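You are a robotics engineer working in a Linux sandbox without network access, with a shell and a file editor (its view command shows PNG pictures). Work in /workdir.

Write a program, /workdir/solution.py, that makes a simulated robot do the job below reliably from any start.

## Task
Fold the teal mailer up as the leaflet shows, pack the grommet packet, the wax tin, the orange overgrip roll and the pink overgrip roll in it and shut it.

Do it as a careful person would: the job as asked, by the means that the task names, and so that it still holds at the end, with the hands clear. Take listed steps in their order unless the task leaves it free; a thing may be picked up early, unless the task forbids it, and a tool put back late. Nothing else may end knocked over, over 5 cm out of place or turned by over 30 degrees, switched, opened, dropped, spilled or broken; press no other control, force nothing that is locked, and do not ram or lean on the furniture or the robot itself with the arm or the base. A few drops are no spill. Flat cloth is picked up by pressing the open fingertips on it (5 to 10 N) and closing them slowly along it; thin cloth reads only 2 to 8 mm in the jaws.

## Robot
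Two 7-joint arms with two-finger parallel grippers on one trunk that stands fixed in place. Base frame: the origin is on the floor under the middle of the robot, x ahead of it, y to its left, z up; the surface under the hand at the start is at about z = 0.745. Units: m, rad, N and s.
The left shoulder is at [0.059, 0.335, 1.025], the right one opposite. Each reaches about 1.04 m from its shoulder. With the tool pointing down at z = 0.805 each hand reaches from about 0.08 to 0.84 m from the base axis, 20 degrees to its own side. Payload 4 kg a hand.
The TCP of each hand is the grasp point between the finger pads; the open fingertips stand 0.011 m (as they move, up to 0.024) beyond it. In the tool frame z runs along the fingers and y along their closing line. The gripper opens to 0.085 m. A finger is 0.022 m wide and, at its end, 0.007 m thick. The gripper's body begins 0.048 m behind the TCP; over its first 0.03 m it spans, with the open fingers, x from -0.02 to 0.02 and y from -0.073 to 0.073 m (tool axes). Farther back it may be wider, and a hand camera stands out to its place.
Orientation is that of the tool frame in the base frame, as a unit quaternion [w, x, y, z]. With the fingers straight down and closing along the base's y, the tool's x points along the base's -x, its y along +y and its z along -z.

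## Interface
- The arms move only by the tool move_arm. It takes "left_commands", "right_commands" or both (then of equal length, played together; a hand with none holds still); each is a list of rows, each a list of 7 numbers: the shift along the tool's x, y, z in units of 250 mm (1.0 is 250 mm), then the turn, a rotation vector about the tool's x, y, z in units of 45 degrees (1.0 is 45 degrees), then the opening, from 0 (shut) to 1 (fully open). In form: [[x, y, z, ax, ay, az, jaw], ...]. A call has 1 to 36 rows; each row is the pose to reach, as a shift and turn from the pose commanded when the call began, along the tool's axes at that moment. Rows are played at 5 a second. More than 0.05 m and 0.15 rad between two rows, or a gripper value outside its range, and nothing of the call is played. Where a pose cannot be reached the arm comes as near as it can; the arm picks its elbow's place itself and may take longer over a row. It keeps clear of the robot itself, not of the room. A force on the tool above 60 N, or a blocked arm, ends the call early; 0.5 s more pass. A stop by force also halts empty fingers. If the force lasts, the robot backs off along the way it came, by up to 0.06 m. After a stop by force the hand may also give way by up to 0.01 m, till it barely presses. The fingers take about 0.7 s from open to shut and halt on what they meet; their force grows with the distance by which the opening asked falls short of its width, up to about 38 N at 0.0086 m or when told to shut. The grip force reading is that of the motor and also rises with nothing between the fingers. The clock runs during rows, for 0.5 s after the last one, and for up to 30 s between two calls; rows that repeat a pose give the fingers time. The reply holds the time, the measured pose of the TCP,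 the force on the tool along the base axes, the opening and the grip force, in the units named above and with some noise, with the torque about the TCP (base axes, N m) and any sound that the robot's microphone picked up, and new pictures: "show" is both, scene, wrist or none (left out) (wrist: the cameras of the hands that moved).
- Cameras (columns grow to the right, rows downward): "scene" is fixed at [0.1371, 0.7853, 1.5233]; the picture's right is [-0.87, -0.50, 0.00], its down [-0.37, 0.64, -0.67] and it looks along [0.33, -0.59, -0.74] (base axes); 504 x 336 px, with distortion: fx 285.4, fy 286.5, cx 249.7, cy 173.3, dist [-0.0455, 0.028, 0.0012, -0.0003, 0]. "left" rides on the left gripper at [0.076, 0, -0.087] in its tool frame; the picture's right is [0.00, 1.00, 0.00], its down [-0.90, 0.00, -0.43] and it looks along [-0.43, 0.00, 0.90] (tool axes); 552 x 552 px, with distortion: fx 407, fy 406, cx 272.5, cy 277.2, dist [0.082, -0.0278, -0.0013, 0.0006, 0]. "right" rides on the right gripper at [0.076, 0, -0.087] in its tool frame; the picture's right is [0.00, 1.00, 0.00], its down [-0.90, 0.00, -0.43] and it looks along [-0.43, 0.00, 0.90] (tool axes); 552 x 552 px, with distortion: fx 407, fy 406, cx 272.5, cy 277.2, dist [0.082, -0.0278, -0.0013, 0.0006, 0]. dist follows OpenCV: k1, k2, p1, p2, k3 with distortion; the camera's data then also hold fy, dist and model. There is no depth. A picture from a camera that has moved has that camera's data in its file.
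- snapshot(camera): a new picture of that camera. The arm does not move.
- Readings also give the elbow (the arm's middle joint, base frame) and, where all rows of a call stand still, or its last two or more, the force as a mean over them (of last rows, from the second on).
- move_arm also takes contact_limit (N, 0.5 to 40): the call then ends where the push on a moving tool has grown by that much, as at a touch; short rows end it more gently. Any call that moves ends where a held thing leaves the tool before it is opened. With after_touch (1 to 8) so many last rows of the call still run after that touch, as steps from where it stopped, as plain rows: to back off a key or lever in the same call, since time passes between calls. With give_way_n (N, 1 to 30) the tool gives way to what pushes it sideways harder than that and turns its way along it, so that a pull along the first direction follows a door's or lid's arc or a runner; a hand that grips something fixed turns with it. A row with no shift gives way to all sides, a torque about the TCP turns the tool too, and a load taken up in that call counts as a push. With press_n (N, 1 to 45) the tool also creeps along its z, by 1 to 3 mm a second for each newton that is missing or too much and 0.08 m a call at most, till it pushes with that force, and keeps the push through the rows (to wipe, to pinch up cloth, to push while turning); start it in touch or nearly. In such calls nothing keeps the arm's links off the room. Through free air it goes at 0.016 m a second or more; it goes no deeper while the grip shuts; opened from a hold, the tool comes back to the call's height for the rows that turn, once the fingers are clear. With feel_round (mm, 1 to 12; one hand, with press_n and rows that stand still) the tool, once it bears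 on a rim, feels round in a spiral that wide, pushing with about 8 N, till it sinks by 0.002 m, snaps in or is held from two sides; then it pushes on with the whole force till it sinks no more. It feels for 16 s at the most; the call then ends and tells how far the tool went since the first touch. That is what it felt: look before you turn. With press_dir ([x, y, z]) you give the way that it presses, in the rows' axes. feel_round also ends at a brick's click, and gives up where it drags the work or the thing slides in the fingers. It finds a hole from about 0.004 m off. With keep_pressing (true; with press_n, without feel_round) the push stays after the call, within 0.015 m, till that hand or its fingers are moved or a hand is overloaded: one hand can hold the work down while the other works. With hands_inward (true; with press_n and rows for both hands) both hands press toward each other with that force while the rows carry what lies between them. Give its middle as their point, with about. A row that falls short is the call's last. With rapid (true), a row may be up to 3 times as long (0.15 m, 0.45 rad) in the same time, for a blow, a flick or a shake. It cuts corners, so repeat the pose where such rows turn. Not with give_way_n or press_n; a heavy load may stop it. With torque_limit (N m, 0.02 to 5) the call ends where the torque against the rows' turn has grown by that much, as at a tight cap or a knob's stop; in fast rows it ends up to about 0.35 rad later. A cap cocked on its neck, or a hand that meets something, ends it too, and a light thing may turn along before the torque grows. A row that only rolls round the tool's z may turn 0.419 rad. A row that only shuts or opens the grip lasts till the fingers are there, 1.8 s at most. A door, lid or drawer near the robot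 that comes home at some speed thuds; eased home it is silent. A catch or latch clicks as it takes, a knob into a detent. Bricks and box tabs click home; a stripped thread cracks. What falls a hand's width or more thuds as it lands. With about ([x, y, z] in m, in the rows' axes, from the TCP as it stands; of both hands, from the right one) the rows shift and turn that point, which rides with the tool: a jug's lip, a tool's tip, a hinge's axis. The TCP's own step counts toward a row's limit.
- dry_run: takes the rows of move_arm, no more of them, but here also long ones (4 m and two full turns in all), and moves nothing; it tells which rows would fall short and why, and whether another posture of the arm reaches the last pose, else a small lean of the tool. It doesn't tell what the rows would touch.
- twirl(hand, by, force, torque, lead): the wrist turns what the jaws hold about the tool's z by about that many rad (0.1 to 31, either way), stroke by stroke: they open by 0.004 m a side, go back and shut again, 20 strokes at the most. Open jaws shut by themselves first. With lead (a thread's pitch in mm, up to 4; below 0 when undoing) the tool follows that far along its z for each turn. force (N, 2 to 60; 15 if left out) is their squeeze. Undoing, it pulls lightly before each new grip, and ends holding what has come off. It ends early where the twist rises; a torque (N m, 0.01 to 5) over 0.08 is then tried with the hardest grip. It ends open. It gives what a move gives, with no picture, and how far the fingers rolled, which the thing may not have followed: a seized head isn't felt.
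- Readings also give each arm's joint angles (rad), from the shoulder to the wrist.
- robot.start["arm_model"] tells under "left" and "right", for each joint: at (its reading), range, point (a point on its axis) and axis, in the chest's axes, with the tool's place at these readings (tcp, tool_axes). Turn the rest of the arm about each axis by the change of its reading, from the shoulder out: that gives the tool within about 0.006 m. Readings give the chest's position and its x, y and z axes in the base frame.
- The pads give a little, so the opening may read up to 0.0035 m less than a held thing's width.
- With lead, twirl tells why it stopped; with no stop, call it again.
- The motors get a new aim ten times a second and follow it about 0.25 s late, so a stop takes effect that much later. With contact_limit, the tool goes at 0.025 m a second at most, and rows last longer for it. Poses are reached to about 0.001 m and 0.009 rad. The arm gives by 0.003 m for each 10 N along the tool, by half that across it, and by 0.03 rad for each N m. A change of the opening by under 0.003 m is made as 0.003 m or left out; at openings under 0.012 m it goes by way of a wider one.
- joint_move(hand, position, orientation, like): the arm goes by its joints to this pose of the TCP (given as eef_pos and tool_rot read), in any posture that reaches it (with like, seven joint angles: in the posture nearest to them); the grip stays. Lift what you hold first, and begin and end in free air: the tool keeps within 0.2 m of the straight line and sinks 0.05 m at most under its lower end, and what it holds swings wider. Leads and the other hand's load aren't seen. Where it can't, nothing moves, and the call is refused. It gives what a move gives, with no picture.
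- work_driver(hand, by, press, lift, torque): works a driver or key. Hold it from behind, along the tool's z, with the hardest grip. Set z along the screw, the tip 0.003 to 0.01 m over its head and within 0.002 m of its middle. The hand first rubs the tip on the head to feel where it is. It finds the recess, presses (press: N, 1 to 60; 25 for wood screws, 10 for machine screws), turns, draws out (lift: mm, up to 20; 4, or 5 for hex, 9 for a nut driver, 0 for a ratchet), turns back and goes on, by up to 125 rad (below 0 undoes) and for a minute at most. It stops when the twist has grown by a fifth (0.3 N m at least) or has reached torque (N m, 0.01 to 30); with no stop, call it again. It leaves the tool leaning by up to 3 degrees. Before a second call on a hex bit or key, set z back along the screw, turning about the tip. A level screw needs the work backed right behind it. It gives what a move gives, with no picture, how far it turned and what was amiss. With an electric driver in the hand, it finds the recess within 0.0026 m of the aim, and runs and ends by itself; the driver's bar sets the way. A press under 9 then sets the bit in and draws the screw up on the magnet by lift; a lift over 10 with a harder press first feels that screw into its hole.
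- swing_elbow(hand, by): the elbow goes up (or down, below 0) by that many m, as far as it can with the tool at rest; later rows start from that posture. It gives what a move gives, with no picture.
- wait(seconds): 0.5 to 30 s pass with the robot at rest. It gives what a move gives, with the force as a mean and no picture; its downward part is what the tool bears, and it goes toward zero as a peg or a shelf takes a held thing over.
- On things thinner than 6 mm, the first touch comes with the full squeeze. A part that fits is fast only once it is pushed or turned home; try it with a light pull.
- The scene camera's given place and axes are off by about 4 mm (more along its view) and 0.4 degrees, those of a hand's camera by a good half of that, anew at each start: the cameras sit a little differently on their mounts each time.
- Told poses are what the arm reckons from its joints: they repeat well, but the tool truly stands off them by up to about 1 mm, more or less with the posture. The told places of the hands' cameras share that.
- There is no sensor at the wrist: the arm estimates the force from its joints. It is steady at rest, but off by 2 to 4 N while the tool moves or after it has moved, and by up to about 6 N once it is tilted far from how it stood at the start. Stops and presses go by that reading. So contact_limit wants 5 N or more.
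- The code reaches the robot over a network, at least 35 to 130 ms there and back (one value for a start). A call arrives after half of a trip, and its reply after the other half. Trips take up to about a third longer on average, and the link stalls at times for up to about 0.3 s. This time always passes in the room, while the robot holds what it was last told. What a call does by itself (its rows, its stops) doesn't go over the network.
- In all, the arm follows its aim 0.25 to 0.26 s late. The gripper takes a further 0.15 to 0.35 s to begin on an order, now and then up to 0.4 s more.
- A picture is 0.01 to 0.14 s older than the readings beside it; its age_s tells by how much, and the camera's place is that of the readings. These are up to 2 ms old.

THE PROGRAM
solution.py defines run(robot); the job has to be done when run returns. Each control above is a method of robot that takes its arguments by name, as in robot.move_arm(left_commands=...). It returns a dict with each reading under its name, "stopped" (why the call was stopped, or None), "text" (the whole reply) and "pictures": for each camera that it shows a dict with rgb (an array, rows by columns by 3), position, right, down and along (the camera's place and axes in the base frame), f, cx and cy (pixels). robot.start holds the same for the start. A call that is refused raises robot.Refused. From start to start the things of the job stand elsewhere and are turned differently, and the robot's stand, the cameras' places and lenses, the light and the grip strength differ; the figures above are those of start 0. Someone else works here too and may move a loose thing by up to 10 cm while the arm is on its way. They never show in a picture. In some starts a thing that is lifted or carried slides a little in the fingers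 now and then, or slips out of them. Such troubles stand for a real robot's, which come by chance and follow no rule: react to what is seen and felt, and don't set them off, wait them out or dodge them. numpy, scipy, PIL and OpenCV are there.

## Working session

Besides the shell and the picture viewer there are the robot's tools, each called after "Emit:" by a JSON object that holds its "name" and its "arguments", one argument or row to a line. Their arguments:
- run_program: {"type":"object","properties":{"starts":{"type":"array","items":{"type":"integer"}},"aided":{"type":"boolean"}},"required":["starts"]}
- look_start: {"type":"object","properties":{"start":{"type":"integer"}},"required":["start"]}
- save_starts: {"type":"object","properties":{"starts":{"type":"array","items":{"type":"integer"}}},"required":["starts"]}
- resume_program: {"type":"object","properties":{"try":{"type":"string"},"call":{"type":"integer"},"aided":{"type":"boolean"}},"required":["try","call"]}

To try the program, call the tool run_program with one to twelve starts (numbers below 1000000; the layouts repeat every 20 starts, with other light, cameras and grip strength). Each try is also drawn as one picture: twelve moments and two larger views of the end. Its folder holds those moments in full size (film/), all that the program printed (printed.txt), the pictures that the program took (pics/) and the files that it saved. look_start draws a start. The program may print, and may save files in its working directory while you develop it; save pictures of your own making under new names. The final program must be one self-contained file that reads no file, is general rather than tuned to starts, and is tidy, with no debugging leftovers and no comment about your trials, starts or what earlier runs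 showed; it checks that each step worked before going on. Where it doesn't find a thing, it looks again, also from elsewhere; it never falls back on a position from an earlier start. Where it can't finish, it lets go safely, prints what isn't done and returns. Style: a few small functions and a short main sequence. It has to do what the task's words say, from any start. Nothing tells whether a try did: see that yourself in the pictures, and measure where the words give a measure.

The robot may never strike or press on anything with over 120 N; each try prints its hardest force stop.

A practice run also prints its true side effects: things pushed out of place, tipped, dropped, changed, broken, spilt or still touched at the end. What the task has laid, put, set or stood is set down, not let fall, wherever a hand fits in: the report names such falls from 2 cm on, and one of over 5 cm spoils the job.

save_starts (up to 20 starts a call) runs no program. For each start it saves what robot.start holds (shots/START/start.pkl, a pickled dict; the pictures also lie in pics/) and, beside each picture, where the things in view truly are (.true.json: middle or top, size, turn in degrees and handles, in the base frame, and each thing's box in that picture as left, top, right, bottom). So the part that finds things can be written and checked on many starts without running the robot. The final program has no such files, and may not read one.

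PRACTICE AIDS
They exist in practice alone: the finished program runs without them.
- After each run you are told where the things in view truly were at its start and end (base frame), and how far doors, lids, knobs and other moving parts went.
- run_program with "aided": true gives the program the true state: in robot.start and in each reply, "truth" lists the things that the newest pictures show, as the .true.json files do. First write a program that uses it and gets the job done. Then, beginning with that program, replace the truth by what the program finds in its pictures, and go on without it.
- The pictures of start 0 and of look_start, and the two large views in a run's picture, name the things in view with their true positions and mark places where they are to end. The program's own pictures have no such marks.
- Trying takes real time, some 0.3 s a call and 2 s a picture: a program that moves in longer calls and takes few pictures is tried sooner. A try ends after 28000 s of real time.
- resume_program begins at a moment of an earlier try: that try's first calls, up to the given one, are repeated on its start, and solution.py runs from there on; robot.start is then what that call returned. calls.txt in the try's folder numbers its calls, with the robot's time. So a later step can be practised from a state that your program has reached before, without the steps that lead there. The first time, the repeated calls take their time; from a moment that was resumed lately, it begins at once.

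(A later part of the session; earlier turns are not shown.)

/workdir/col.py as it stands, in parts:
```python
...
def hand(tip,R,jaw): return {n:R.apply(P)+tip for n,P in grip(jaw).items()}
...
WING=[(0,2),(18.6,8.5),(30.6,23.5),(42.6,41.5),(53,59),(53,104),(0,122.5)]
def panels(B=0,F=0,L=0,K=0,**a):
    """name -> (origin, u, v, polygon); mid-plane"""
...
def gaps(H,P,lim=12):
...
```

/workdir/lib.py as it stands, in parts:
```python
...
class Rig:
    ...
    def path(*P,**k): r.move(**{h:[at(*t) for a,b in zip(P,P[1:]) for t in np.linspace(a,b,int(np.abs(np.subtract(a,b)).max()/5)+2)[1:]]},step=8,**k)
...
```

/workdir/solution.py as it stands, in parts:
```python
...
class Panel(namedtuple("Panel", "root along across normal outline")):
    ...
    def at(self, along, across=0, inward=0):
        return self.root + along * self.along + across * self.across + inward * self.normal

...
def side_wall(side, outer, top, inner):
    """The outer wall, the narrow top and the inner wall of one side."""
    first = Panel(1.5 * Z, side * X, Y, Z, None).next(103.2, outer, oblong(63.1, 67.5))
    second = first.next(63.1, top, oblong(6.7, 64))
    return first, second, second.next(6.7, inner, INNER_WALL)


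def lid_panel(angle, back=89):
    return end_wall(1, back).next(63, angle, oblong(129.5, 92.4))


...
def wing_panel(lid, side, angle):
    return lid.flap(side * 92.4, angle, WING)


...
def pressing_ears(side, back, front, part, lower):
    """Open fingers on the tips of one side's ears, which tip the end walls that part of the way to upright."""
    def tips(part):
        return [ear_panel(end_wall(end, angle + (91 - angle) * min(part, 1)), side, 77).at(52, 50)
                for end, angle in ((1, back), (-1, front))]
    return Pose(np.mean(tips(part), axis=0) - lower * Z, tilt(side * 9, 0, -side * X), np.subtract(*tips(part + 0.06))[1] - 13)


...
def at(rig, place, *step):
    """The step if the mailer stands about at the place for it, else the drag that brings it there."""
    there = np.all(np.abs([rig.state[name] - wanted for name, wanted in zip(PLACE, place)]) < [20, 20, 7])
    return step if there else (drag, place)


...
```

```bash
cd /workdir; for s in 0 7 10 17; do W=215 N=400 ./lg 048_start$s '^==|variant' | sed 's/cpu=[0-9.]* TRUE//' | grep -v -E "t=[0-9]{2} |t=1[0-9]{2} " | head -8; done
```

```text
--- 048_start0
variant {'ear': 146, 'low': 8}
==look #140 t=231  x=454 y=317 yaw=-80 B=55 F=63 lbe=-1 lfe=-1 lW=6 rbe=75 rfe=73 | ERR x+0.5 y-0.1 yaw+0.2 rfe+4.2
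==look #161 t=274  x=455 y=318 yaw=-80 B=55 F=61 lbe=74 lfe=74 lW=6 rbe=75 rfe=73 | ERR x+0.3 y-0.8 yaw+0.3 lfe+2.5 rfe+4.2
==look #188 t=327  x=456 y=319 yaw=-80 B=55 F=61 lbe=74 lfe=74 lW=6 lO=43 lI=22 rbe=75 rfe=73 | ERR x+0.4 y-1.1 yaw+0.4 lfe+2.5 lT+3.6 rfe+4.3
==look #215 t=377  x=457 y=320 yaw=-79 B=55 F=61 lbe=74 lfe=74 lW=6 lO=43 lI=22 rbe=75 rfe=73 rO=42 rT=-1 rI=16 | ERR x+0.7 y-0.4 yaw-0.1 lfe+2.7 lT+3.6 rfe+4.2
==look #235 t=457  x=460 y=296 yaw=-80 B=90 F=61 L=-1 lbe=88 lfe=75 lW=4 lO=89 lT=1 lI=2 rbe=75 rfe=73 rW=-2 rO=14 rI=16 | ERR x+0.5 y-0.5 yaw+0.2 B-29.1 F+7.5 lbe-12.1 lO-44.6 lT-5.4 lI+9.6 rfe+4.1 rW+2
==look #261 t=545  x=460 y=296 yaw=-80 B=90 F=61 L=-1 lbe=74 lfe=75 lW=-3 lO=40 lT=37 lI=59 rbe=75 rfe=73 rW=-1 rO=7 rI=16 | ERR x+0.7 y-0.5 yaw+0.2 B-29.7 F+7.5 lbe+15.5 lfe+15.4 lW+9.3 lO+2.7 lT+11.9 l
--- 048_start7
variant {'ear': 152, 'low': 8}
==look #118 t=212  x=454 y=314 yaw=-79 B=55 F=63 lbe=-1 lfe=-1 lW=5 rbe=76 rfe=76 | ERR x-1.5 y-0.9 yaw-0.3
==look #139 t=257  x=454 y=314 yaw=-79 B=55 F=62 lbe=79 lfe=78 lW=5 rbe=76 rfe=76 | ERR x-0.8 y-0.6 yaw-0.2
==look #166 t=310  x=456 y=315 yaw=-79 B=55 F=62 lbe=79 lfe=78 lW=5 lO=44 lI=20 rbe=76 rfe=76 | ERR x-1.4 y-0.8 yaw-0.0 lI-2.6
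==look #193 t=363  x=457 y=317 yaw=-79 B=55 F=62 lbe=79 lfe=78 lW=5 lO=43 lI=20 rbe=76 rfe=76 rO=42 rT=3 rI=16 | ERR x-1.0 y-0.7 yaw+0.4 lI-2.6
==look #228 t=465  x=483 y=206 yaw=-82 B=57 F=68 L=-1 lbe=79 lfe=78 lW=6 lO=36 lT=1 lI=22 rbe=76 rfe=76 rW=-1 rO=18 rT=3 rI=16 | ERR x-1.1 y-0.7 yaw+0.4 rO+24.9
==look #241 t=485  x=452 y=313 yaw=-79 B=57 F=68 L=-1 lbe=79 lfe=78 lW=5 lO=36 lT=1 lI=22 rbe=76 rfe=76 rW=-1 rO=18 rT=3 rI=16 | ERR x-1.1 y-0.1 yaw+0.0 rO+24.8
--- 048_start10
variant {'ear': 158, 'low': 8}
==look #118 t=220  x=455 y=312 yaw=-79 B=55 F=63 lbe=-1 lfe=-1 lW=6 rbe=80 rfe=82 | ERR x-0.4 y+2.0 yaw-0.0 rbe-2.8 rfe-5.4
==look #139 t=263  x=456 y=313 yaw=-79 B=55 F=62 lbe=82 lfe=80 lW=6 rbe=80 rfe=82 | ERR x-0.7 y+1.4 yaw+0.1 lbe-4.3 lfe-3.0 rfe-5.3
==look #167 t=318  x=457 y=313 yaw=-79 B=55 F=62 lbe=82 lfe=80 lW=5 lO=43 lI=21 rbe=80 rfe=82 | ERR x-0.5 y+2.4 yaw+0.2 lbe-4.2 lfe-3.0 lT+2.9 rfe-5.2
==look #195 t=373  x=457 y=318 yaw=-78 B=55 F=62 lbe=81 lfe=80 lW=5 lO=43 lI=21 rbe=80 rfe=82 rT=1 rI=16 | ERR x-0.5 y+2.5 yaw-0.2 lbe-3.7 lfe-2.6 lT+2.7 rfe-5.0 rO+28.9 rT-2.9
==look #215 t=413  x=458 y=318 yaw=-78 B=54 F=62 lbe=81 lfe=80 lW=5 lO=42 lI=21 rbe=80 rfe=82 rO=45 rT=3 rI=16 | ERR x-0.8 y+2.1 yaw-0.2 lbe-3.5 lfe-2.6 lT+2.6 rfe-5.2
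==look #235 t=496  x=463 y=291 yaw=-78 B=54 F=62 L=-1 lbe=89 lfe=80 lW=2 lO=81 lT=1 lI=2 rbe=80 rfe=82 rW=-1 rO=14 rT=3 rI=16 | ERR x-0.1 y+2.5 yaw-0.1 B+5.7 F+6.9 lbe-11.7 lfe-2.9 lW+3.9 lO-40.3 lT-5.1 
--- 048_start17
variant {'ear': 152, 'low': 14}
==look #138 t=236  x=456 y=315 yaw=-79 B=54 F=62 lbe=79 lfe=76 lW=5 rbe=78 rfe=76 | ERR x-0.0 y+0.5 yaw-0.3
==look #165 t=288  x=457 y=316 yaw=-79 B=54 F=62 lbe=79 lfe=76 lW=5 lO=43 lT=4 lI=19 rbe=78 rfe=76 | ERR x+0.1 y+0.1 yaw-0.3
==look #191 t=339  x=458 y=318 yaw=-79 B=54 F=61 lbe=79 lfe=76 lW=5 lO=43 lT=4 lI=19 rbe=78 rfe=76 rO=42 rT=11 rI=11 | ERR x+0.1 y+0.6 yaw+0.2 rT-9.1 rI+7.8
==look #226 t=432  x=499 y=208 yaw=-79 B=58 F=65 lbe=79 lfe=76 lW=-2 lO=37 lT=8 lI=7 rbe=78 rfe=75 rW=-1 rO=16 rT=11 rI=10 | ERR x-0.3 y+0.6 yaw-0.2 lW+7.6 lT-9.3 lI+10.2 rW+2.6 rO+28.4 rT-9.0 rI+8.1
==look #239 t=452  x=451 y=312 yaw=-79 B=58 F=65 lbe=79 lfe=76 lW=4 lO=38 lT=8 lI=7 rbe=78 rfe=75 rW=-1 rO=16 rT=11 rI=10 | ERR x-0.0 y+0.9 yaw+0.1 lT-9.1 lI+10.3 rW+2.6 rO+28.4 rT-8.9 rI+8.1
==look #274 t=553  x=488 y=203 yaw=-79 B=58 F=68 lbe=79 lfe=76 lO=38 lT=7 lI=15 rbe=78 rfe=76 rW=-1 rO=15 rT=11 rI=10 | ERR x+0.0 y+0.4 yaw-0.3 lW+4.7 rO+29.2 rT-8.8 rI+8.3
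```

```bash
cd /workdir && for s in 0 7 10 17; do W=300 N=400 ./lg 048_start$s 'raise_side|hold_by_ears|roll_side' | sed 's/q\[[^]]*\]//g; s/x=[0-9]* y=[0-9]* yaw=[-0-9]* //; s/ [lr]W=[-0-9]*//g; s/raise_side\|hold_by_ears\|roll_side//' | head -8; done
```

```text
--- 048_start0
#216 :831 L[-224 0 64] d[0.2 0.1 0.2] g20 F[1 0 1]  R[112 5 100] d[-0 0.7 0] g81 F[0 0 -2] TRUE B=55 F=61 lbe=74 lfe=74 lO=43 lI=22 rbe=75 rfe=73 rO=42 rT=-1 rI=16
#220 :833 L[-178 0 44] d[-0.4 0.1 -0.1] g20 F[0 -1 0]  TRUE B=55 F=61 lbe=74 lfe=74 lO=43 lI=22 rbe=75 rfe=73 rO=42 rT=-1 rI=16
#221 :817 R[112 3 81] d[-0.2 -0.6 0.1] g81 F[1 0 -1] TRUE B=55 F=61 lbe=74 lfe=74 lO=43 lI=22 rbe=75 rfe=73 rO=42 rT=-1 rI=16
#222 :818 R[111 4 44] d[-1.1 4.5 12.4] g18 F[3 -1 16] TRUE tilt=1 B=55 F=61 lbe=88 lfe=74 lO=37 lI=22 rbe=75 rfe=74 rO=1 rT=-1 rI=16
#223 :838 L[-115 0 67] d[-5.2 0.5 2.8] g45 F[-11 1 4] Rhold F[4 1 14] TRUE tilt=8 B=55 F=61 lbe=88 lfe=89 lO=84 lT=-11 lI=-20 rbe=76 rfe=75 rO=8 rI=16
#224 :847 L[-97 0 24] d[-1.7 0.3 2.3] g45 F[-3 -1 3] Rhold F[-1 1 12] TRUE B=90 F=61 lbe=88 lfe=90 lO=89 lI=-2 rbe=101 rfe=98 rO=14 rI=16
#236 :831 L[-224 0 65] d[-0.1 -0.1 0.1] g18 F[0 -2 0]  R[112 4 98] d[-0 -0.1 -0] g67 F[-1 0 0] TRUE B=90 F=61 L=-1 lbe=88 lfe=75 lO=46 lT=1 lI=2 rbe=75 rfe=73 rO=14 rI=16
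--- 048_start7
#194 :831 L[-224 0 65] d[-0.3 -0.3 0.2] g21 F[-1 0 2]  R[112 4 101] d[0.1 -0.1 0.4] g80 F[2 0 -1] TRUE B=55 F=62 lbe=79 lfe=78 lO=43 lI=20 rbe=76 rfe=76 rO=42 rT=3 rI=16
#198 :833 L[-176 0 46] d[-0.2 0 0.1] g21 F[-2 -2 0]  TRUE B=55 F=62 lbe=79 lfe=78 lO=43 lI=20 rbe=76 rfe=76 rO=42 rT=3 rI=16
#199 :817 R[112 4 80] d[0.3 -0.4 0.2] g80 F[1 -1 2] TRUE B=55 F=62 lbe=79 lfe=78 lO=43 lI=20 rbe=76 rfe=76 rO=42 rT=3 rI=16
#200 :818 R[111 4 45] d[-0.9 3.7 12.9] g20 F[4 0 15] TRUE B=55 F=62 lbe=79 lfe=88 lO=40 lI=20 rbe=76 rfe=76 rT=3 rI=16
#201 :838 L[-115 1 67] d[-5.1 0.5 2.8] g44 F[-11 -4 5] Rhold F[8 0 14] TRUE tilt=7 B=55 F=62 lbe=79 lfe=89 lO=83 lT=-10 lI=-20 rbe=77 rfe=77 rO=8 rT=3 rI=16
#202 :847 L[-98 0 24] d[-2.6 0 3] g48 F[-6 -1 7] Rhold F[0 2 15] TRUE B=92 F=62 lbe=79 lfe=89 lO=82 lT=-9 lI=-17 rbe=107 rfe=104 rO=13 rT=3 rI=16
#203 :850 L[-91 0 62] d[-5.2 0.3 3.2] g63 F[-9 -1 4] Rhold F[4 -1 17] TRUE tilt=10 B=92 F=92 lbe=79 lfe=89 lO=83 lT=-11 lI=-19 rbe=116 rfe=112 rO=15 rT=3 rI=16
--- 048_start10
#216 :831 L[-224 0 64] d[0.4 0.2 0.1] g21 F[1 -1 3]  R[112 5 100] d[0.4 -0.1 -0.6] g79 F[1 0 2] TRUE B=54 F=62 lbe=81 lfe=80 lO=42 lI=21 rbe=80 rfe=82 rO=45 rT=3 rI=16
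#220 :833 L[-178 0 44] d[-0.2 -0.1 0.1] g21 F[0 0 3]  TRUE B=54 F=62 lbe=81 lfe=80 lO=42 lI=21 rbe=80 rfe=82 rO=45 rT=3 rI=16
#221 :817 R[111 5 80] d[-0.3 -0.4 -0] g79 F[0 -1 0] TRUE B=54 F=62 lbe=81 lfe=80 lO=42 lI=21 rbe=80 rfe=82 rO=45 rT=3 rI=16
#222 :818 R[111 3 45] d[-0.6 3.2 13.4] g19 F[2 -2 17] TRUE B=54 F=62 lbe=81 lfe=88 lO=38 lI=21 rbe=80 rfe=82 rT=3 rI=16
#223 :838 L[-113 0 67] d[-3.5 0.3 2.4] g47 F[-8 -1 6] Rhold F[5 -1 15] TRUE tilt=8 B=54 F=62 lbe=81 lfe=89 lO=83 lT=-10 lI=-20 rbe=81 rfe=83 rO=8 rT=3 rI=16
#224 :847 L[-97 0 25] d[-2.3 -0.4 3.1] g47 F[-5 0 10] Rhold F[1 1 14] TRUE B=54 F=62 lbe=89 lfe=89 lO=81 lT=-8 lI=-17 rbe=109 rfe=108 rO=14 rT=3 rI=16
#249 :831 L[-225 0 62] d[0.3 -0.5 0.1] g20 F[1 0 4]  R[112 5 98] d[0.3 0.2 -0.1] g68 F[0 -1 0] TRUE B=60 F=62 L=-1 lbe=82 lfe=80 lO=42 lT=1 lI=2 rbe=80 rfe=82 rO=14 rT=3 rI=16
--- 048_start17
#192 :831 L[-224 1 65] d[-0.5 0.6 -0.1] g19 F[0 0 1]  R[112 5 100] d[0.4 -0.1 0] g82 F[1 -1 -1] TRUE B=54 F=61 lbe=79 lfe=76 lO=43 lT=4 lI=19 rbe=78 rfe=76 rO=42 rT=11 rI=11
#196 :833 L[-176 0 44] d[0.2 0.3 -0.3] g19 F[0 -1 0]  TRUE B=54 F=61 lbe=79 lfe=76 lO=43 lT=4 lI=19 rbe=78 rfe=76 rO=42 rT=11 rI=11
#197 :817 R[112 4 80] d[0 -0.6 -0.4] g82 F[0 -1 -1] TRUE B=54 F=61 lbe=79 lfe=76 lO=43 lT=4 lI=19 rbe=78 rfe=76 rO=42 rT=11 rI=11
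#198 :818 R[110 3 45] d[-1.4 3.2 13.5] g20 F[3 -1 15] TRUE B=54 F=61 lbe=88 lfe=76 lO=37 lT=4 lI=19 rbe=79 rfe=76 rT=11 rI=10
#199 :838 L[-114 1 67] d[-4.3 0.7 2.3] g45 F[-9 -2 4] Rhold F[6 0 14] TRUE tilt=7 B=54 F=61 lbe=89 lfe=89 lO=83 lT=-10 lI=-19 rbe=80 rfe=77 rO=7 rT=11 rI=10
#200 :847 L[-98 0 24] d[-3.3 0.4 3] g48 F[-3 -2 6] Rhold F[1 1 11] TRUE B=54 F=61 lbe=89 lfe=89 lO=81 lT=-9 lI=-16 rbe=109 rfe=102 rO=13 rT=11 rI=10
#201 :850 L[-88 1 61] d[-2 0.9 1.6] g64 F[-3 -1 0] Rhold F[1 1 11] TRUE tilt=2 B=54 F=61 lbe=90 lfe=90 lO=87 lT=6 lI=10 rbe=113 rfe=105 rO=14 rT=11 rI=10
```

```bash
cd /workdir && W=300 N=400 ./lg 048_start7 'raise_side|hold_by_ears|roll_side' | head -7 | sed 's/.*TRUE//'; ls runs/048_start7/pics | grep png | sed -n '50,75p' | tr '\n' ' '; grep -n "^20[01] \|^199 " runs/048_start7/calls.txt; cat runs/048_start7/pics/$(ls runs/048_start7/pics | grep json | tail -1) | head -c 600
```

```text
--- 048_start7
 x=457 y=317 yaw=-79 B=55 F=62 lbe=79 lfe=78 lW=5 lO=43 lI=20 rbe=76 rfe=76 rO=42 rT=3 rI=16
 x=457 y=317 yaw=-79 B=55 F=62 lbe=79 lfe=78 lW=5 lO=43 lI=20 rbe=76 rfe=76 rO=42 rT=3 rI=16
 x=457 y=317 yaw=-79 B=55 F=62 lbe=79 lfe=78 lW=5 lO=43 lI=20 rbe=76 rfe=76 rO=42 rT=3 rI=16
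 x=457 y=317 yaw=-79 B=55 F=62 lbe=79 lfe=88 lW=5 lO=40 lI=20 rbe=76 rfe=76 rW=-2 rT=3 rI=16
 x=457 y=317 yaw=-79 tilt=7 B=55 F=62 lbe=79 lfe=89 lW=5 lO=83 lT=-10 lI=-20 rbe=77 rfe=77 rW=-2 rO=8 rT=3 rI=16
 x=463 y=288 yaw=-79 B=92 F=62 lbe=79 lfe=89 lW=5 lO=82 lT=-9 lI=-17 rbe=107 rfe=104 rW=-2 rO=13 rT=3 rI=16
152_scene.png 153_scene.png 159_left.png 160_right.png 163_scene.png 164_left.png 165_right.png 190_left.png 191_right.png 193_scene.png 194_left.png 195_right.png 219_left.png 220_right.png 221_scene.png 222_scene.png 223_left.png 224_right.png 225_scene.png 226_scene.png 227_scene.png 228_scene.png 229_scene.png 230_scene.png 231_scene.png 232_scene.png 199:199 370.9 s move_arm
200:200 415.9 s move_arm
201:201 420.1 s move_arm
{"position": [0.3293, 0.1264, 1.1307], "right": [-0.1559, 0.8837, 0.4413], "down": [0.84, -0.1165, 0.53], "along": [0.5197, 0.4533, -0.7241], "f": 407.0, "cx": 272.5, "cy": 277.2, "fy": 406.0, "dist": [0.082, -0.0278, -0.0013, 0.0006, 0], "model": "radial", "age_s": 0.036}
```

```bash
cd /workdir && python3 -c "
from PIL import Image
import numpy as np
ims=[Image.open(f'runs/048_start7/pics/{n}_scene.png').crop((130,100,400,300)).resize((540,400),Image.LANCZOS) for n in (225,226,227,228)]
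Image.fromarray(np.vstack([np.hstack(ims[:2]),np.hstack(ims[2:])])).save('v/a.png')"; python3 - <<'E'
import sys; sys.path.insert(0,'/workdir')
from solution import *
import col
p=pressing_ears(1,55,62,1,13); H=col.hand(p.tip,p.turn,p.gap/85)
for O,T,I in ((43,3,16),(62,4,19),(70,4,20),(80,5,21),(89,8,24)):
    w=side_wall(-1,O,T,I)[2]; 
    print(O,w.at(61.5).round(), [ (round(g),a,b) for g,a,b in col.gaps(H,col.panels(B=92,F=92,lO=O,lT=T,lI=I),lim=30) if b=='lI'])
    for B in (92,):
        wing=wing_panel(lid_panel(0,B),-1,5); print('   wing',[wing.at(*o).round() for o in WING[:5]])
E
```

```text
43 [-183.    0.  104.] []
   wing [array([-92.,  64.,  66.]), array([-111.,   62.,   73.]), array([-123.,   61.,   88.]), array([-135.,   59.,  106.]), array([-145.,   58.,  123.])]
62 [-141.    0.  125.] []
   wing [array([-92.,  64.,  66.]), array([-111.,   62.,   73.]), array([-123.,   61.,   88.]), array([-135.,   59.,  106.]), array([-145.,   58.,  123.])]
70 [-122.    0.  129.] []
   wing [array([-92.,  64.,  66.]), array([-111.,   62.,   73.]), array([-123.,   61.,   88.]), array([-135.,   59.,  106.]), array([-145.,   58.,  123.])]
80 [-98.   0. 129.] []
   wing [array([-92.,  64.,  66.]), array([-111.,   62.,   73.]), array([-123.,   61.,   88.]), array([-135.,   59.,  106.]), array([-145.,   58.,  123.])]
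89 [-72.   0. 124.] []
   wing [array([-92.,  64.,  66.]), array([-111.,   62.,   73.]), array([-123.,   61.,   88.]), array([-135.,   59.,  106.]), array([-145.,   58.,  123.])]
```

View /workdir/v/a.png

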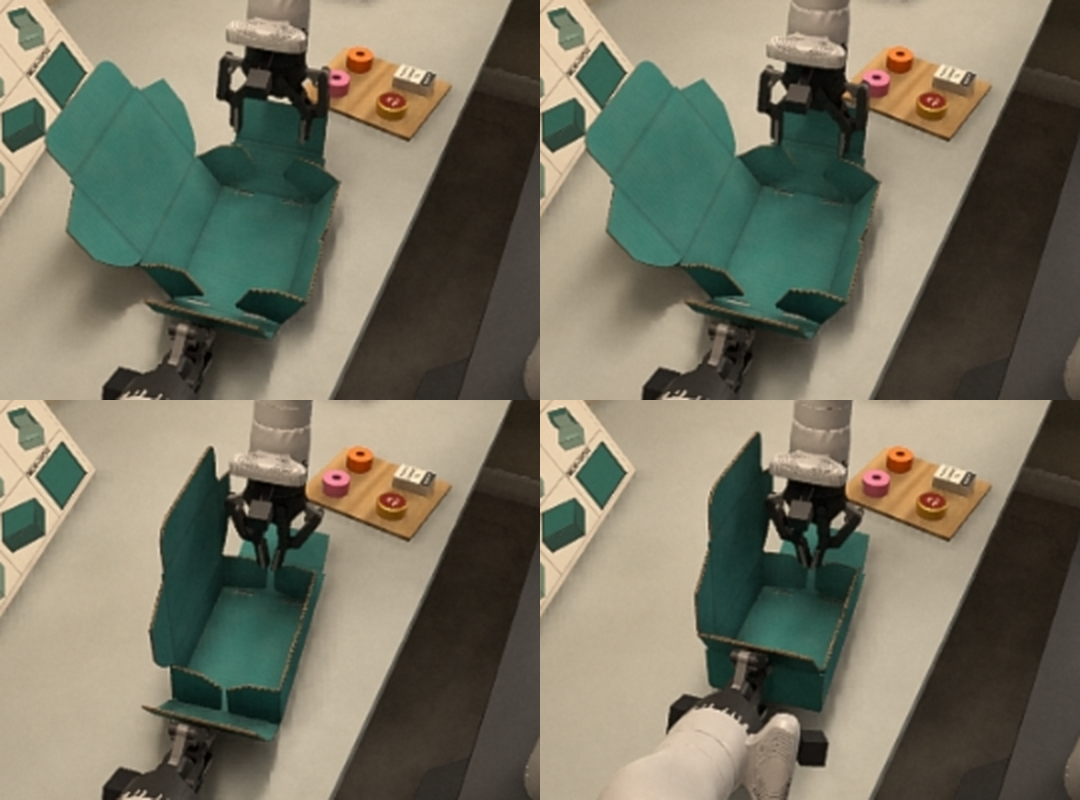

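```bash
cd /workdir && F='s/q\[[^]]*\]//g; s/x=[0-9]* y=[0-9]* yaw=[-0-9]* //; s/raise_side\|hold_by_ears\|roll_side//; s/; the commanded pose is now the measured one//'; W=400 N=400 ./lg 048_start17 '.' | grep -B7 -A1 "left the tool" | sed "$F"; W=400 N=400 ./lg 048_start0 '.' | grep -B7 -A1 "left the tool" | sed "$F" | head -9;  W=400 N=400 ./lg 048_start10 '.' | grep -B8 "passed its" | sed "$F"; sed -n '836,862p' solution.py | cut -c1-110 | cat -n | sed -n '8,27p'
```

```text
#295 :838 L[-111 0 65] d[-0.8 -0.1 0.1] g47 F[-1 -2 1] Rhold F[2 0 14] TRUE B=58 F=68 lbe=90 lfe=90 lW=-3 lO=87 lT=13 lI=23 rbe=78 rfe=76 rW=-2 rT=11 rI=10
#296 :847 L[-96 0 36] d[-1 0.2 14.9] g53 F[1 -3 32] Rhold F[1 0 13] TRUE B=58 F=68 lbe=90 lfe=90 lW=-3 lO=90 lT=69 lI=54 rbe=79 rfe=76 rW=-2 rO=3 rT=11 rI=10
#297 :850 L[-86 -1 59] d[0.2 -0.7 0.4] g62 F[1 -1 -1] Rhold F[2 0 13] TRUE B=58 F=68 lbe=90 lfe=90 lW=-3 lO=85 lT=46 lI=32 rbe=79 rfe=76 rW=-2 rT=11 rI=10
#298 :853 L[-90 0 34] d[-0.7 0.1 1.1] g29 F[-1 1 2] Rhold F[1 0 13] TRUE B=58 F=68 lbe=90 lfe=90 lW=-3 lO=89 lT=69 lI=77 rbe=79 rfe=76 rW=-2 rO=3 rT=11 rI=10
#299 :856 L[-99 0 36] d[0.5 -0.1 -0.3] g9 F[0 -1 0] Rhold F[2 1 13] TRUE tilt=1 B=58 F=68 lbe=90 lfe=90 lW=-3 lO=90 lT=69 lI=111 rbe=79 rfe=76 rW=-2 rO=3 rT=11 rI=10
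#300 :857 L[-97 0 88] d[-0.4 0.2 0.4] g40 F[-1 0 -1] Rhold F[2 1 12] TRUE tilt=1 B=58 F=68 lbe=88 lfe=88 lW=-3 lO=51 lT=38 lI=58 rbe=79 rfe=76 rW=-2 rO=1 rT=11 rI=10
#301 :859 L[-99 0 76] d[-1.9 0.1 2] g12 F[-4 1 6] Rhold F[1 1 12] TRUE B=58 F=68 lbe=88 lfe=88 lW=-3 lO=45 lT=49 lI=57 rbe=79 rfe=76 rW=-2 rO=1 rT=11 rI=10
#302 :860 L[-97 0 67] d[0 -0.2 14.7] g0 F[-1 0 3] stopped in row 7 (left hand): the held thing left the tool TRUE B=58 F=68 lbe=87 lfe=87 lW=-3 lO=39 lT=48 lI=76 rbe=79 rfe=76 rW=-2 rO=7 rT=11 rI=10
#303 back_off:631 L[-98 0 66] d[-0.9 0.4 -0.5] g15 F[-2 -1 2]
#243 :838 L[-112 0 66] d[-1.9 0.1 1] g45 F[-3 -2 3] Rhold F[3 1 14] TRUE B=90 F=61 L=-1 lbe=88 lfe=90 lW=-3 lO=87 lT=11 lI=22 rbe=76 rfe=74 rW=-2 rI=16
#244 :847 L[-94 0 36] d[1.2 0.2 14.3] g51 F[2 -1 30] Rhold F[2 1 13] TRUE B=90 F=61 L=-1 lbe=88 lfe=90 lW=-3 lO=90 lT=69 lI=54 rbe=77 rfe=74 rW=-2 rO=3 rI=16
#245 :850 L[-86 0 60] d[-0.3 0.2 0.9] g62 F[-1 0 2] Rhold F[3 0 12] TRUE tilt=1 B=90 F=61 L=-1 lbe=88 lfe=90 lW=-3 lO=85 lT=46 lI=33 rbe=77 rfe=74 rW=-2 rO=1 rI=16
#246 :853 L[-91 0 35] d[-1.1 -0.1 1.4] g30 F[-3 1 1] Rhold F[3 0 13] TRUE B=90 F=61 L=-1 lbe=88 lfe=90 lW=-3 lO=90 lT=68 lI=78 rbe=77 rfe=75 rW=-2 rO=3 rI=16
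#247 :856 L[-100 -1 36] d[-0.2 -0.6 -0.4] g9 F[0 1 1] Rhold F[3 0 13] TRUE tilt=1 B=90 F=61 L=-1 lbe=88 lfe=90 lW=-3 lO=90 lT=67 lI=113 rbe=78 rfe=75 rW=-2 rO=3 rI=16
#248 :857 L[-97 0 88] d[-0 0.1 0.2] g40 F[0 2 0] Rhold F[2 0 12] TRUE tilt=1 B=90 F=61 L=-1 lbe=88 lfe=88 lW=-3 lO=50 lT=37 lI=59 rbe=78 rfe=75 rW=-2 rO=1 rI=16
#249 :859 L[-100 0 77] d[-3.4 -0.2 2.6] g12 F[-5 -2 6] Rhold F[2 0 12] TRUE B=90 F=61 L=-1 lbe=88 lfe=88 lW=-3 lO=45 lT=52 lI=53 rbe=77 rfe=75 rW=-2 rI=16
#250 :860 L[-97 -1 67] d[-0.3 -0.8 15.3] g0 F[1 1 1] stopped in row 4 (left hand): the held thing left the tool TRUE B=90 F=61 L=-1 lbe=88 lfe=87 lW=-3 lO=40 lT=49 lI=74 rbe=77 rfe=75 rW=-1 rO=7 rI=16
#251 back_off:631 L[-98 0 68] d[-0.6 0.6 0.5] g14 F[-1 0 2]
#176 lift_flap:648 Lhold F[2 -4 38] R[251 0 0] d[0.1 -0.1 2.8] g0 F[1 -1 5]
#177 lift_flap:650 Lhold F[2 -5 38] R[251 0 0] d[0.8 -0.4 0.3] g0 F[1 0 3]
#178 lift_flap:653 Lhold F[2 -4 38] R[247 -1 0] d[7.7 -0.7 0.7] g0 F[11 -3 4]
#179 lift_flap:661 Lhold F[1 -4 38] R[225 0 49] d[5 0.1 2.6] g0 F[10 -2 5]
#180 lift_flap:662 Lhold F[2 -4 38] R[255 0 11] d[0.1 -0 1] g0 F[0 0 1]
#181 stand_side:785 Lhold F[0 -4 39] R[137 0 112] d[-0 -0.1 0.9] g0 F[2 0 0]
#182 stand_side:786 Lhold F[0 -4 38] R[245 0 75] d[0.2 0.1 0.5] g0 F[0 0 0]
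#183 stand_side:787 Lhold F[0 -4 38] R[209 0 33] d[0 0 -0.2] g0 F[-2 -1 1]
#184 stand_side:788 R[168 3 24] d[59.7 3.3 -30.1] g0 F[-2 0 0] stopped in row 8 (left hand): the force on the tool passed its limit at 60 N (the readings are from after the stop)
     8	    rig.expected = {"back": 90, "front": 90} | {f"{SIDE[side]} {part}": 90 for part in
     9	                                                 ("outer", "top", "inner", "back ear", "front ear")}
    10	    raise_side(rig, side)
    11	    creasing = between((89, 8, 24, 0), (91, 20, 35, 1), (91, 50, 42, 4), (91, 80, 42, 8), (91, 100, 22, 16))
    12	    rig.go(side, *(rolling(side, *key[:3], 14, 32, 46, lower=key[3]) for key in creasing[1:]), step=4, turn=3)
    13	    if rig.give(side) < 4:
    14	        raise Setback("the fingers missed the side wall")
    15	    rig.go(side, rolling(side, 90, 90, 30, 14, 32, 46), rolling(side, 88, 60, 22, 14, 32, 46, clear=3),
    16	           rolling(side, 87, 60, 20, 38, clear=4), step=6, turn=3)
    17	    bends = between((87, 60, 20), (89, 70, 35), (90, 80, 55), (90, 76, 72))
    18	    rig.go(side, *(rolling(side, *key, 38) for key in bends[1:]), step=6, turn=3)
    19	    rig.sounds = ""
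    20	    with suppress(Setback):
    21	        rig.go(side, *(Pose([side * (104.7 - max(gap, 9.4) / 2), 0, 36 - gap / 9], DOWN, gap) for gap in (26, 
    22	    rig.go(side, *[on_ridge(side, z=36).moved(side * 3).opened(40)] * 3, on_ridge(side, z=88).opened(40))
    23	    for y in (0, -35, 30):
    24	        rig.go(side, *[on_ridge(side, y, 86)] * 2, on_ridge(side, y, 74))
    25	        rig.go(side, on_ridge(side, y, 52), step=3)
    26	        rig.go(side, on_ridge(side, y, 86), step=12)
    27	        if rig.sounds.count("click") >= 2:
```

```bash
cd /workdir && sed -n '268,290p' lib.py; for r in 034 035 036; do echo == $r; cat runs/$r*/log.txt | sed 's/  */ /g' | grep -v "^ *$" | cut -c1-210 | tail -$([ $r = 036 ] && echo 34 || echo 24); done
```

```text
def roll_side(r,s):
    h=HAND[s]; d=14
    K=[(89,8,24,0),(91,20,35,1),(91,50,42,4),(91,80,42,8),(91,100,22,16)]
    r.move(**{h:[rp(s,*t[:3],d,32,46,down=t[3]) for t in seq(K)]},step=4,turn=3,show='scene')
    r.move(**{h:[rp(s,90,90,30,d,32,46),rp(s,88,60,22,d,32,46,gap=3),rp(s,87,60,20,38,gap=4)]},step=6,turn=3,show='scene')
    d=38; P=[(87,60,20),(89,70,35),(90,80,55),(90,78,78),(90,72,98),(90,76,104)]
    for a,b in zip(P,P[1:]):
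        r.move(**{h:[rp(s,*t,d,squeeze=1) for t in seq([a,b])]},step=6,turn=3,show='scene'); r.say('   w %.1f'%(r.last[h+'_grip_width']*1000),r.last[h+'_grip_force'])
    p=np.array([s*100,0,29.]); V=tilt(0,0,-90)
    r.move(**{h:[(p,V,0)]*3},show='scene'); r.say('   w %.1f'%(r.last[h+'_grip_width']*1000),r.last[h+'_grip_force'])
    r.move(**{h:[(p,V,.5)]*3+[([s*100,0,85],V,.5)]},show='scene')
    r.move(**{h:[([s*97,0,85],V,0)]*2+[([s*97,0,74],V,0)]})
    r.move(**{h:[([s*97,0,52],V,0)]},step=3,show='scene'); r.pd[h]=np.array([s*97,0,66.])
def ears_again(r,s):
    h=HAND[s]; R=tilt(s*18,-4,-90-90*s)
    def at(a,gap=0):
        X=100+50*cd(a)+1.5*sd(a)+10+gap; Y=66.5-50*sd(a)+1.5*cd(a)
        return ([s*X,0,38],R,np.interp(a,[66,90,120,150],[16,11,11,28])/42.5)
    r.move(**{h:[([s*125,0,90],R,at(66)[2]),([s*150,0,70],R,at(66)[2]),at(60,10)]},free=True,step=20)
    r.move(**{h:[at(a) for a in range(66,151,6)]+[at(150)]},show='scene')
    r.move(**{h:[at(a) for a in range(138,77,-12)]+[at(70,8),([s*150,0,100],R,0)]},show='scene')

def lid_pt(X,L,v,u=0):
== 034
#27 L[-89. -0.2 62.6] d[ 0.4 -0.2 0.3] a0.2 F[-3. -2. -2.] hold[ 5. 0. 20.] 
 TRUE ([0.46, 0.202, 0.751], -92.0, 2) B=88.7 F=91.2 L=-0.6 lI=20.6 lO=89.2 lT=83.6 lW=4.5 rO=2.5 rbe=70.5 rfe=67.7
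#28 L[-83.5 0.1 46.2] d[-0.2 0.1 0.3] a0.2 F[-1. -2. -1.] hold[ 4. 1. 20.] 
 TRUE ([0.46, 0.202, 0.748], -92.0, 1) B=88.7 F=91.3 L=-0.6 lI=26.9 lO=89.1 lT=78.0 lW=4.5 rO=2.0 rbe=70.5 rfe=67.9
 w 51.8 0.5
#29 L[-86.2 -0.1 37.7] d[ 0.2 -0.1 0.8] a0.1 F[ 0. -2. -1.] hold[ 3. 1. 20.] 
 TRUE ([0.46, 0.202, 0.746], -92.0, 0) B=88.7 F=91.3 L=-0.6 lI=41.5 lO=88.9 lT=88.0 lW=4.5 rO=0.8 rbe=70.4 rfe=67.8
 w 36.8 1.6
#30 L[-92. 0.4 33.3] d[-0. 0.4 1.3] a0.3 F[-1. -0. 3.] hold[ 3. 1. 20.] 
 TRUE ([0.46, 0.202, 0.746], -92.0, 0) B=88.8 F=91.3 L=-0.6 lI=55.0 lO=88.9 lT=98.1 lW=4.5 rO=0.8 rbe=70.3 rfe=67.7
 w 24.0 2.9
#31 L[-94.4 0.3 34.7] d[2.3 0.3 4.3] a3.0 F[-2. -1. 9.] hold[ 3. 1. 20.] 
 TRUE ([0.46, 0.202, 0.747], -92.0, 0) B=88.9 F=91.2 L=-0.6 lI=68.8 lT=92.5 rO=1.0 rbe=70.2 rfe=67.5
 w 21.8 35.7
#32 L[-97.9 0.4 37.1] d[1.9 0.4 7.8] a2.7 F[-5. -1. 16.] hold[ 3. 1. 20.] 
 TRUE ([0.46, 0.202, 0.746], -92.0, 0) B=88.9 F=91.2 L=-0.6 lI=70.3 lT=91.4 lW=4.5 rO=0.9 rbe=70.2 rfe=67.6
 w 28.8 35.7
#33 L[-99.6 -0.5 28.8] d[ 0.4 -0.5 -0.2] a0.9 F[ 1. -1. -4.] hold[ 2. 0. 20.] 
 TRUE ([0.46, 0.203, 0.749], -92.0, 2) B=89.1 F=91.3 L=-0.6 lI=107.4 lO=89.9 lT=72.7 lW=4.5 lfe=89.6 rO=2.1 rfe=67.1
 w 9.3 35.8
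#34 L[-99.7 -0.3 29.3] d[ 0.3 -0.3 0.3] a0.3 F[-0. -1. -2.] hold[ 3. 0. 21.] 
 TRUE ([0.46, 0.203, 0.751], -92.0, 2) B=89.2 F=91.2 L=-0.6 lI=105.9 lO=89.8 lT=73.2 lW=4.5 lfe=89.6 rO=2.5 rfe=67.0
#35 snap scene
 TRUE ([0.46, 0.203, 0.751], -92.0, 2) B=89.2 F=91.2 L=-0.6 lI=105.8 lO=89.8 lT=73.3 lW=4.5 lfe=89.6 rO=2.5 rfe=67.0
== 035
 TRUE ([0.46, 0.203, 0.751], -92.0, 2) F=91.2 lI=105.8 lO=89.8 lT=73.3 lW=4.5 lbe=89.6 lfe=89.6 rO=2.5 rbe=69.7 rfe=67.0
#1 reset left [ 0.1 -0.1 -0.1] dt 0.9
#2 L[-96.8 -0.2 76.3] d[ 0.2 -0.2 0.3] a0.3 F[-0. 2. -1.] 
 TRUE ([0.46, 0.203, 0.751], -92.0, 2) L=-0.6 lI=104.4 lO=89.8 lT=74.7 lW=4.5 lbe=89.6 lfe=89.6 rO=2.5 rbe=69.7 rfe=67.0
#3 L[-97.2 -0.3 68.6] d[-0.2 -0.3 0.6] a0.3 F[-1. 2. 1.] 
 TRUE ([0.46, 0.204, 0.747], -92.0, 0) L=-0.6 lI=103.4 lO=89.8 lT=75.7 lW=4.5 lbe=89.6 lfe=89.6 rO=1.3 rbe=69.5 rfe=67.0
#4 L[-97.4 0.1 66.5] d[-0.4 0.1 3.5] a0.2 F[-2. -1. 9.] heard: click, click 
 TRUE ([0.46, 0.204, 0.746], -92.0, 0) L=-0.6 lI=99.1 lO=89.8 lT=80.1 lW=4.5 lbe=89.6 lfe=89.6 rO=0.8 rbe=69.4 rfe=66.8
#5 L[-97.3 0.1 66.2] d[-0.3 0.1 8.2] a0.3 F[-1. -2. 18.] 
 TRUE ([0.46, 0.204, 0.746], -92.0, 0) L=-0.6 lI=97.4 lO=89.9 lT=81.9 lW=4.5 lbe=89.6 lfe=89.6 rO=0.8 rbe=69.2 rfe=66.7
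#6 L[-96.2 -0.1 64.9] d[ 0.8 -0.1 12.9] a0.4 F[-3. -4. 28.] 
 TRUE ([0.46, 0.204, 0.746], -92.0, 0) L=-0.6 lI=86.3 lO=90.4 lT=94.1 lW=4.5 lbe=90.0 lfe=90.0 rO=0.8 rbe=69.1 rfe=66.5
#7 L[-97. -0.1 84.8] d[ 0. -0.1 -0.2] a0.3 F[-1. -1. -2.] 
 TRUE ([0.46, 0.203, 0.751], -92.0, 2) L=-0.6 lI=86.3 lO=90.3 lT=94.1 lW=4.5 lbe=89.9 lfe=89.9 rO=2.4 rbe=68.8 rfe=66.2
#8 R[118.6 0.2 98.4] d[ 0.2 -3.3 -12.9] a0.4 F[-1. -2. -1.] 
 TRUE ([0.46, 0.204, 0.746], -93.0, 0) L=-0.6 lI=86.4 lO=89.6 lT=92.9 lW=4.5 lbe=89.6 lfe=89.6 rbe=66.3 rfe=62.3
== 036
#16 table R[251.7 0.3 0.5] d[0.7 0.3 3.5] a0.0 F[ 2. -4. 9.] hold[ -1. -10. 45.] 
#17 R[250.9 0.3 0.5] d[0.9 0.3 0.3] a0.0 F[ 1. -1. 3.] hold[ -1. -10. 45.] 
#18 preload R[244.8 0.2 0.7] d[5.8 0.2 0.5] a0.5 F[ 8. -3. 5.] hold[ -2. -10. 45.] 
#19 R[222.1 0.7 47.3] d[3. 0.7 0.5] a0.2 F[ 4. -1. 2.] hold[ -2. -10. 45.] 
 TRUE ([0.46, 0.204, 0.746], -93.0, 0) B=89.8 F=90.8 lI=86.3 lO=89.6 lT=93.0 lfe=89.6 rI=36.9 rT=15.4 rbe=79.4 rfe=79.8
#20 R[256.4 0.8 8.7] d[0.3 0.8 0.2] a0.2 F[-0. -0. -0.] hold[ -2. -10. 45.] 
#21 R[113.4 0. 112.9] d[0.1 0. 0.9] a0.2 F[ 1. -1. 2.] hold[-2. -9. 45.] 
#22 R[ 86.1 0.4 107.5] d[0.3 0.4 0.3] a0.2 F[-0. -0. 2.] hold[-2. -9. 45.] 
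 TRUE ([0.461, 0.204, 0.746], -93.0, 0) B=87.5 F=87.9 lI=86.3 lO=89.6 lT=93.0 lfe=89.6 rI=34.7 rO=84.8 rT=14.3 rbe=89.1 rfe=89.1
#23 R[240.1 -0.2 90.7] d[ 0.1 -0.2 0.7] a0.2 F[-1. -1. 0.] hold[-2. -9. 45.] 
 TRUE ([0.461, 0.204, 0.746], -93.0, 0) B=87.5 F=87.9 lI=86.4 lO=89.6 lT=93.0 lW=4.4 lfe=89.6 rI=18.9 rO=39.2 rT=5.4
#24 R[183.4 -0.1 43.7] d[ 0. -0.1 0.4] a0.3 F[-1. -2. -2.] hold[-2. -9. 46.] 
#25 R[109.6 0.4 64.7] d[-0.2 0.4 0.1] a0.2 F[ 0. -2. 0.] hold[-2. -9. 45.] 
 TRUE ([0.461, 0.203, 0.746], -93.0, 0) F=87.9 lI=86.4 lO=89.6 lT=93.0 lfe=89.6 rI=21.2 rO=89.6 rT=7.4 rbe=89.6 rfe=89.6
#26 R[91.2 0.8 33. ] d[-4. 0.8 11.5] a1.5 F[-1. -3. 16.] hold[-2. -9. 44.] 
 TRUE ([0.461, 0.203, 0.746], -93.0, 0) F=88.0 lI=86.4 lO=89.6 lT=93.0 lfe=89.6 rI=23.5 rO=90.4 rT=99.1 rbe=90.0 rfe=90.0
#27 R[86.4 0.3 58.1] d[ 0.3 0.3 -0.5] a0.1 F[ 1. -3. -2.] hold[-2. -9. 45.] 
 TRUE ([0.461, 0.203, 0.746], -93.0, 0) F=88.0 lI=86.4 lO=89.6 lT=93.0 lfe=89.6 rI=20.5 rO=82.9 rT=58.7 rbe=88.9 rfe=88.9
#28 R[83.7 0.2 46.2] d[0.7 0.2 0.9] a0.3 F[ 1. -2. 0.] hold[-2. -9. 45.] 
 TRUE ([0.461, 0.203, 0.746], -93.0, 0) F=88.0 lI=86.4 lO=89.6 lT=93.0 lfe=89.6 rI=24.7 rO=88.2 rT=77.6 rbe=89.4 rfe=89.4
 w 51.5 0.4
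#29 R[86.8 -0.1 37. ] d[ 0.1 -0.1 1.3] a0.1 F[ 0. -1. 2.] hold[-2. -9. 44.] 
 TRUE ([0.461, 0.203, 0.746], -93.0, 0) B=87.6 F=88.0 lI=86.4 lO=89.6 lT=93.0 lfe=89.6 rI=33.3 rO=90.4 rT=99.0 rbe=90.0 rfe=90.0
 w 34.9 1.1
#30 R[93.7 0.5 31.9] d[1.4 0.5 0.2] a0.2 F[ 1. -1. 3.] hold[-2. -9. 45.] 
 TRUE ([0.461, 0.203, 0.746], -93.0, 0) B=87.6 F=88.0 lI=86.4 lO=89.6 lT=93.0 lfe=89.6 rI=59.2 rO=89.8 rT=98.8 rbe=89.6 rfe=89.6
 w 22.1 2.7
#31 R[94.8 0.4 31.7] d[-2. 0.4 1.2] a3.0 F[1. 0. 3.] hold[-1. -8. 44.] 
 TRUE ([0.461, 0.203, 0.746], -93.0, 0) B=87.6 F=88.0 lI=86.4 lO=89.6 lT=93.0 lfe=89.6 rI=63.3 rO=90.4 rT=96.6 rbe=90.1 rfe=90.2
 w 22.7 35.6
#32 R[97.5 0.2 34.7] d[-2.5 0.2 4.8] a3.2 F[ 4. -1. 9.] hold[-1. -7. 44.] 
 TRUE ([0.461, 0.203, 0.746], -93.0, 0) B=87.6 F=88.0 lI=86.4 lO=89.6 lT=93.0 lfe=89.6 rI=65.7 rO=90.5 rT=94.7 rbe=92.6 rfe=92.7
 w 28.5 36.0
#33 R[100. -0.6 27.9] d[ 0. -0.6 -1.1] a0.3 F[ 0. -1. 1.] hold[-2. -2. 1.] stopped in row 5 (right hand): the held thing left the tool; the commanded pose is now the measured one 
```

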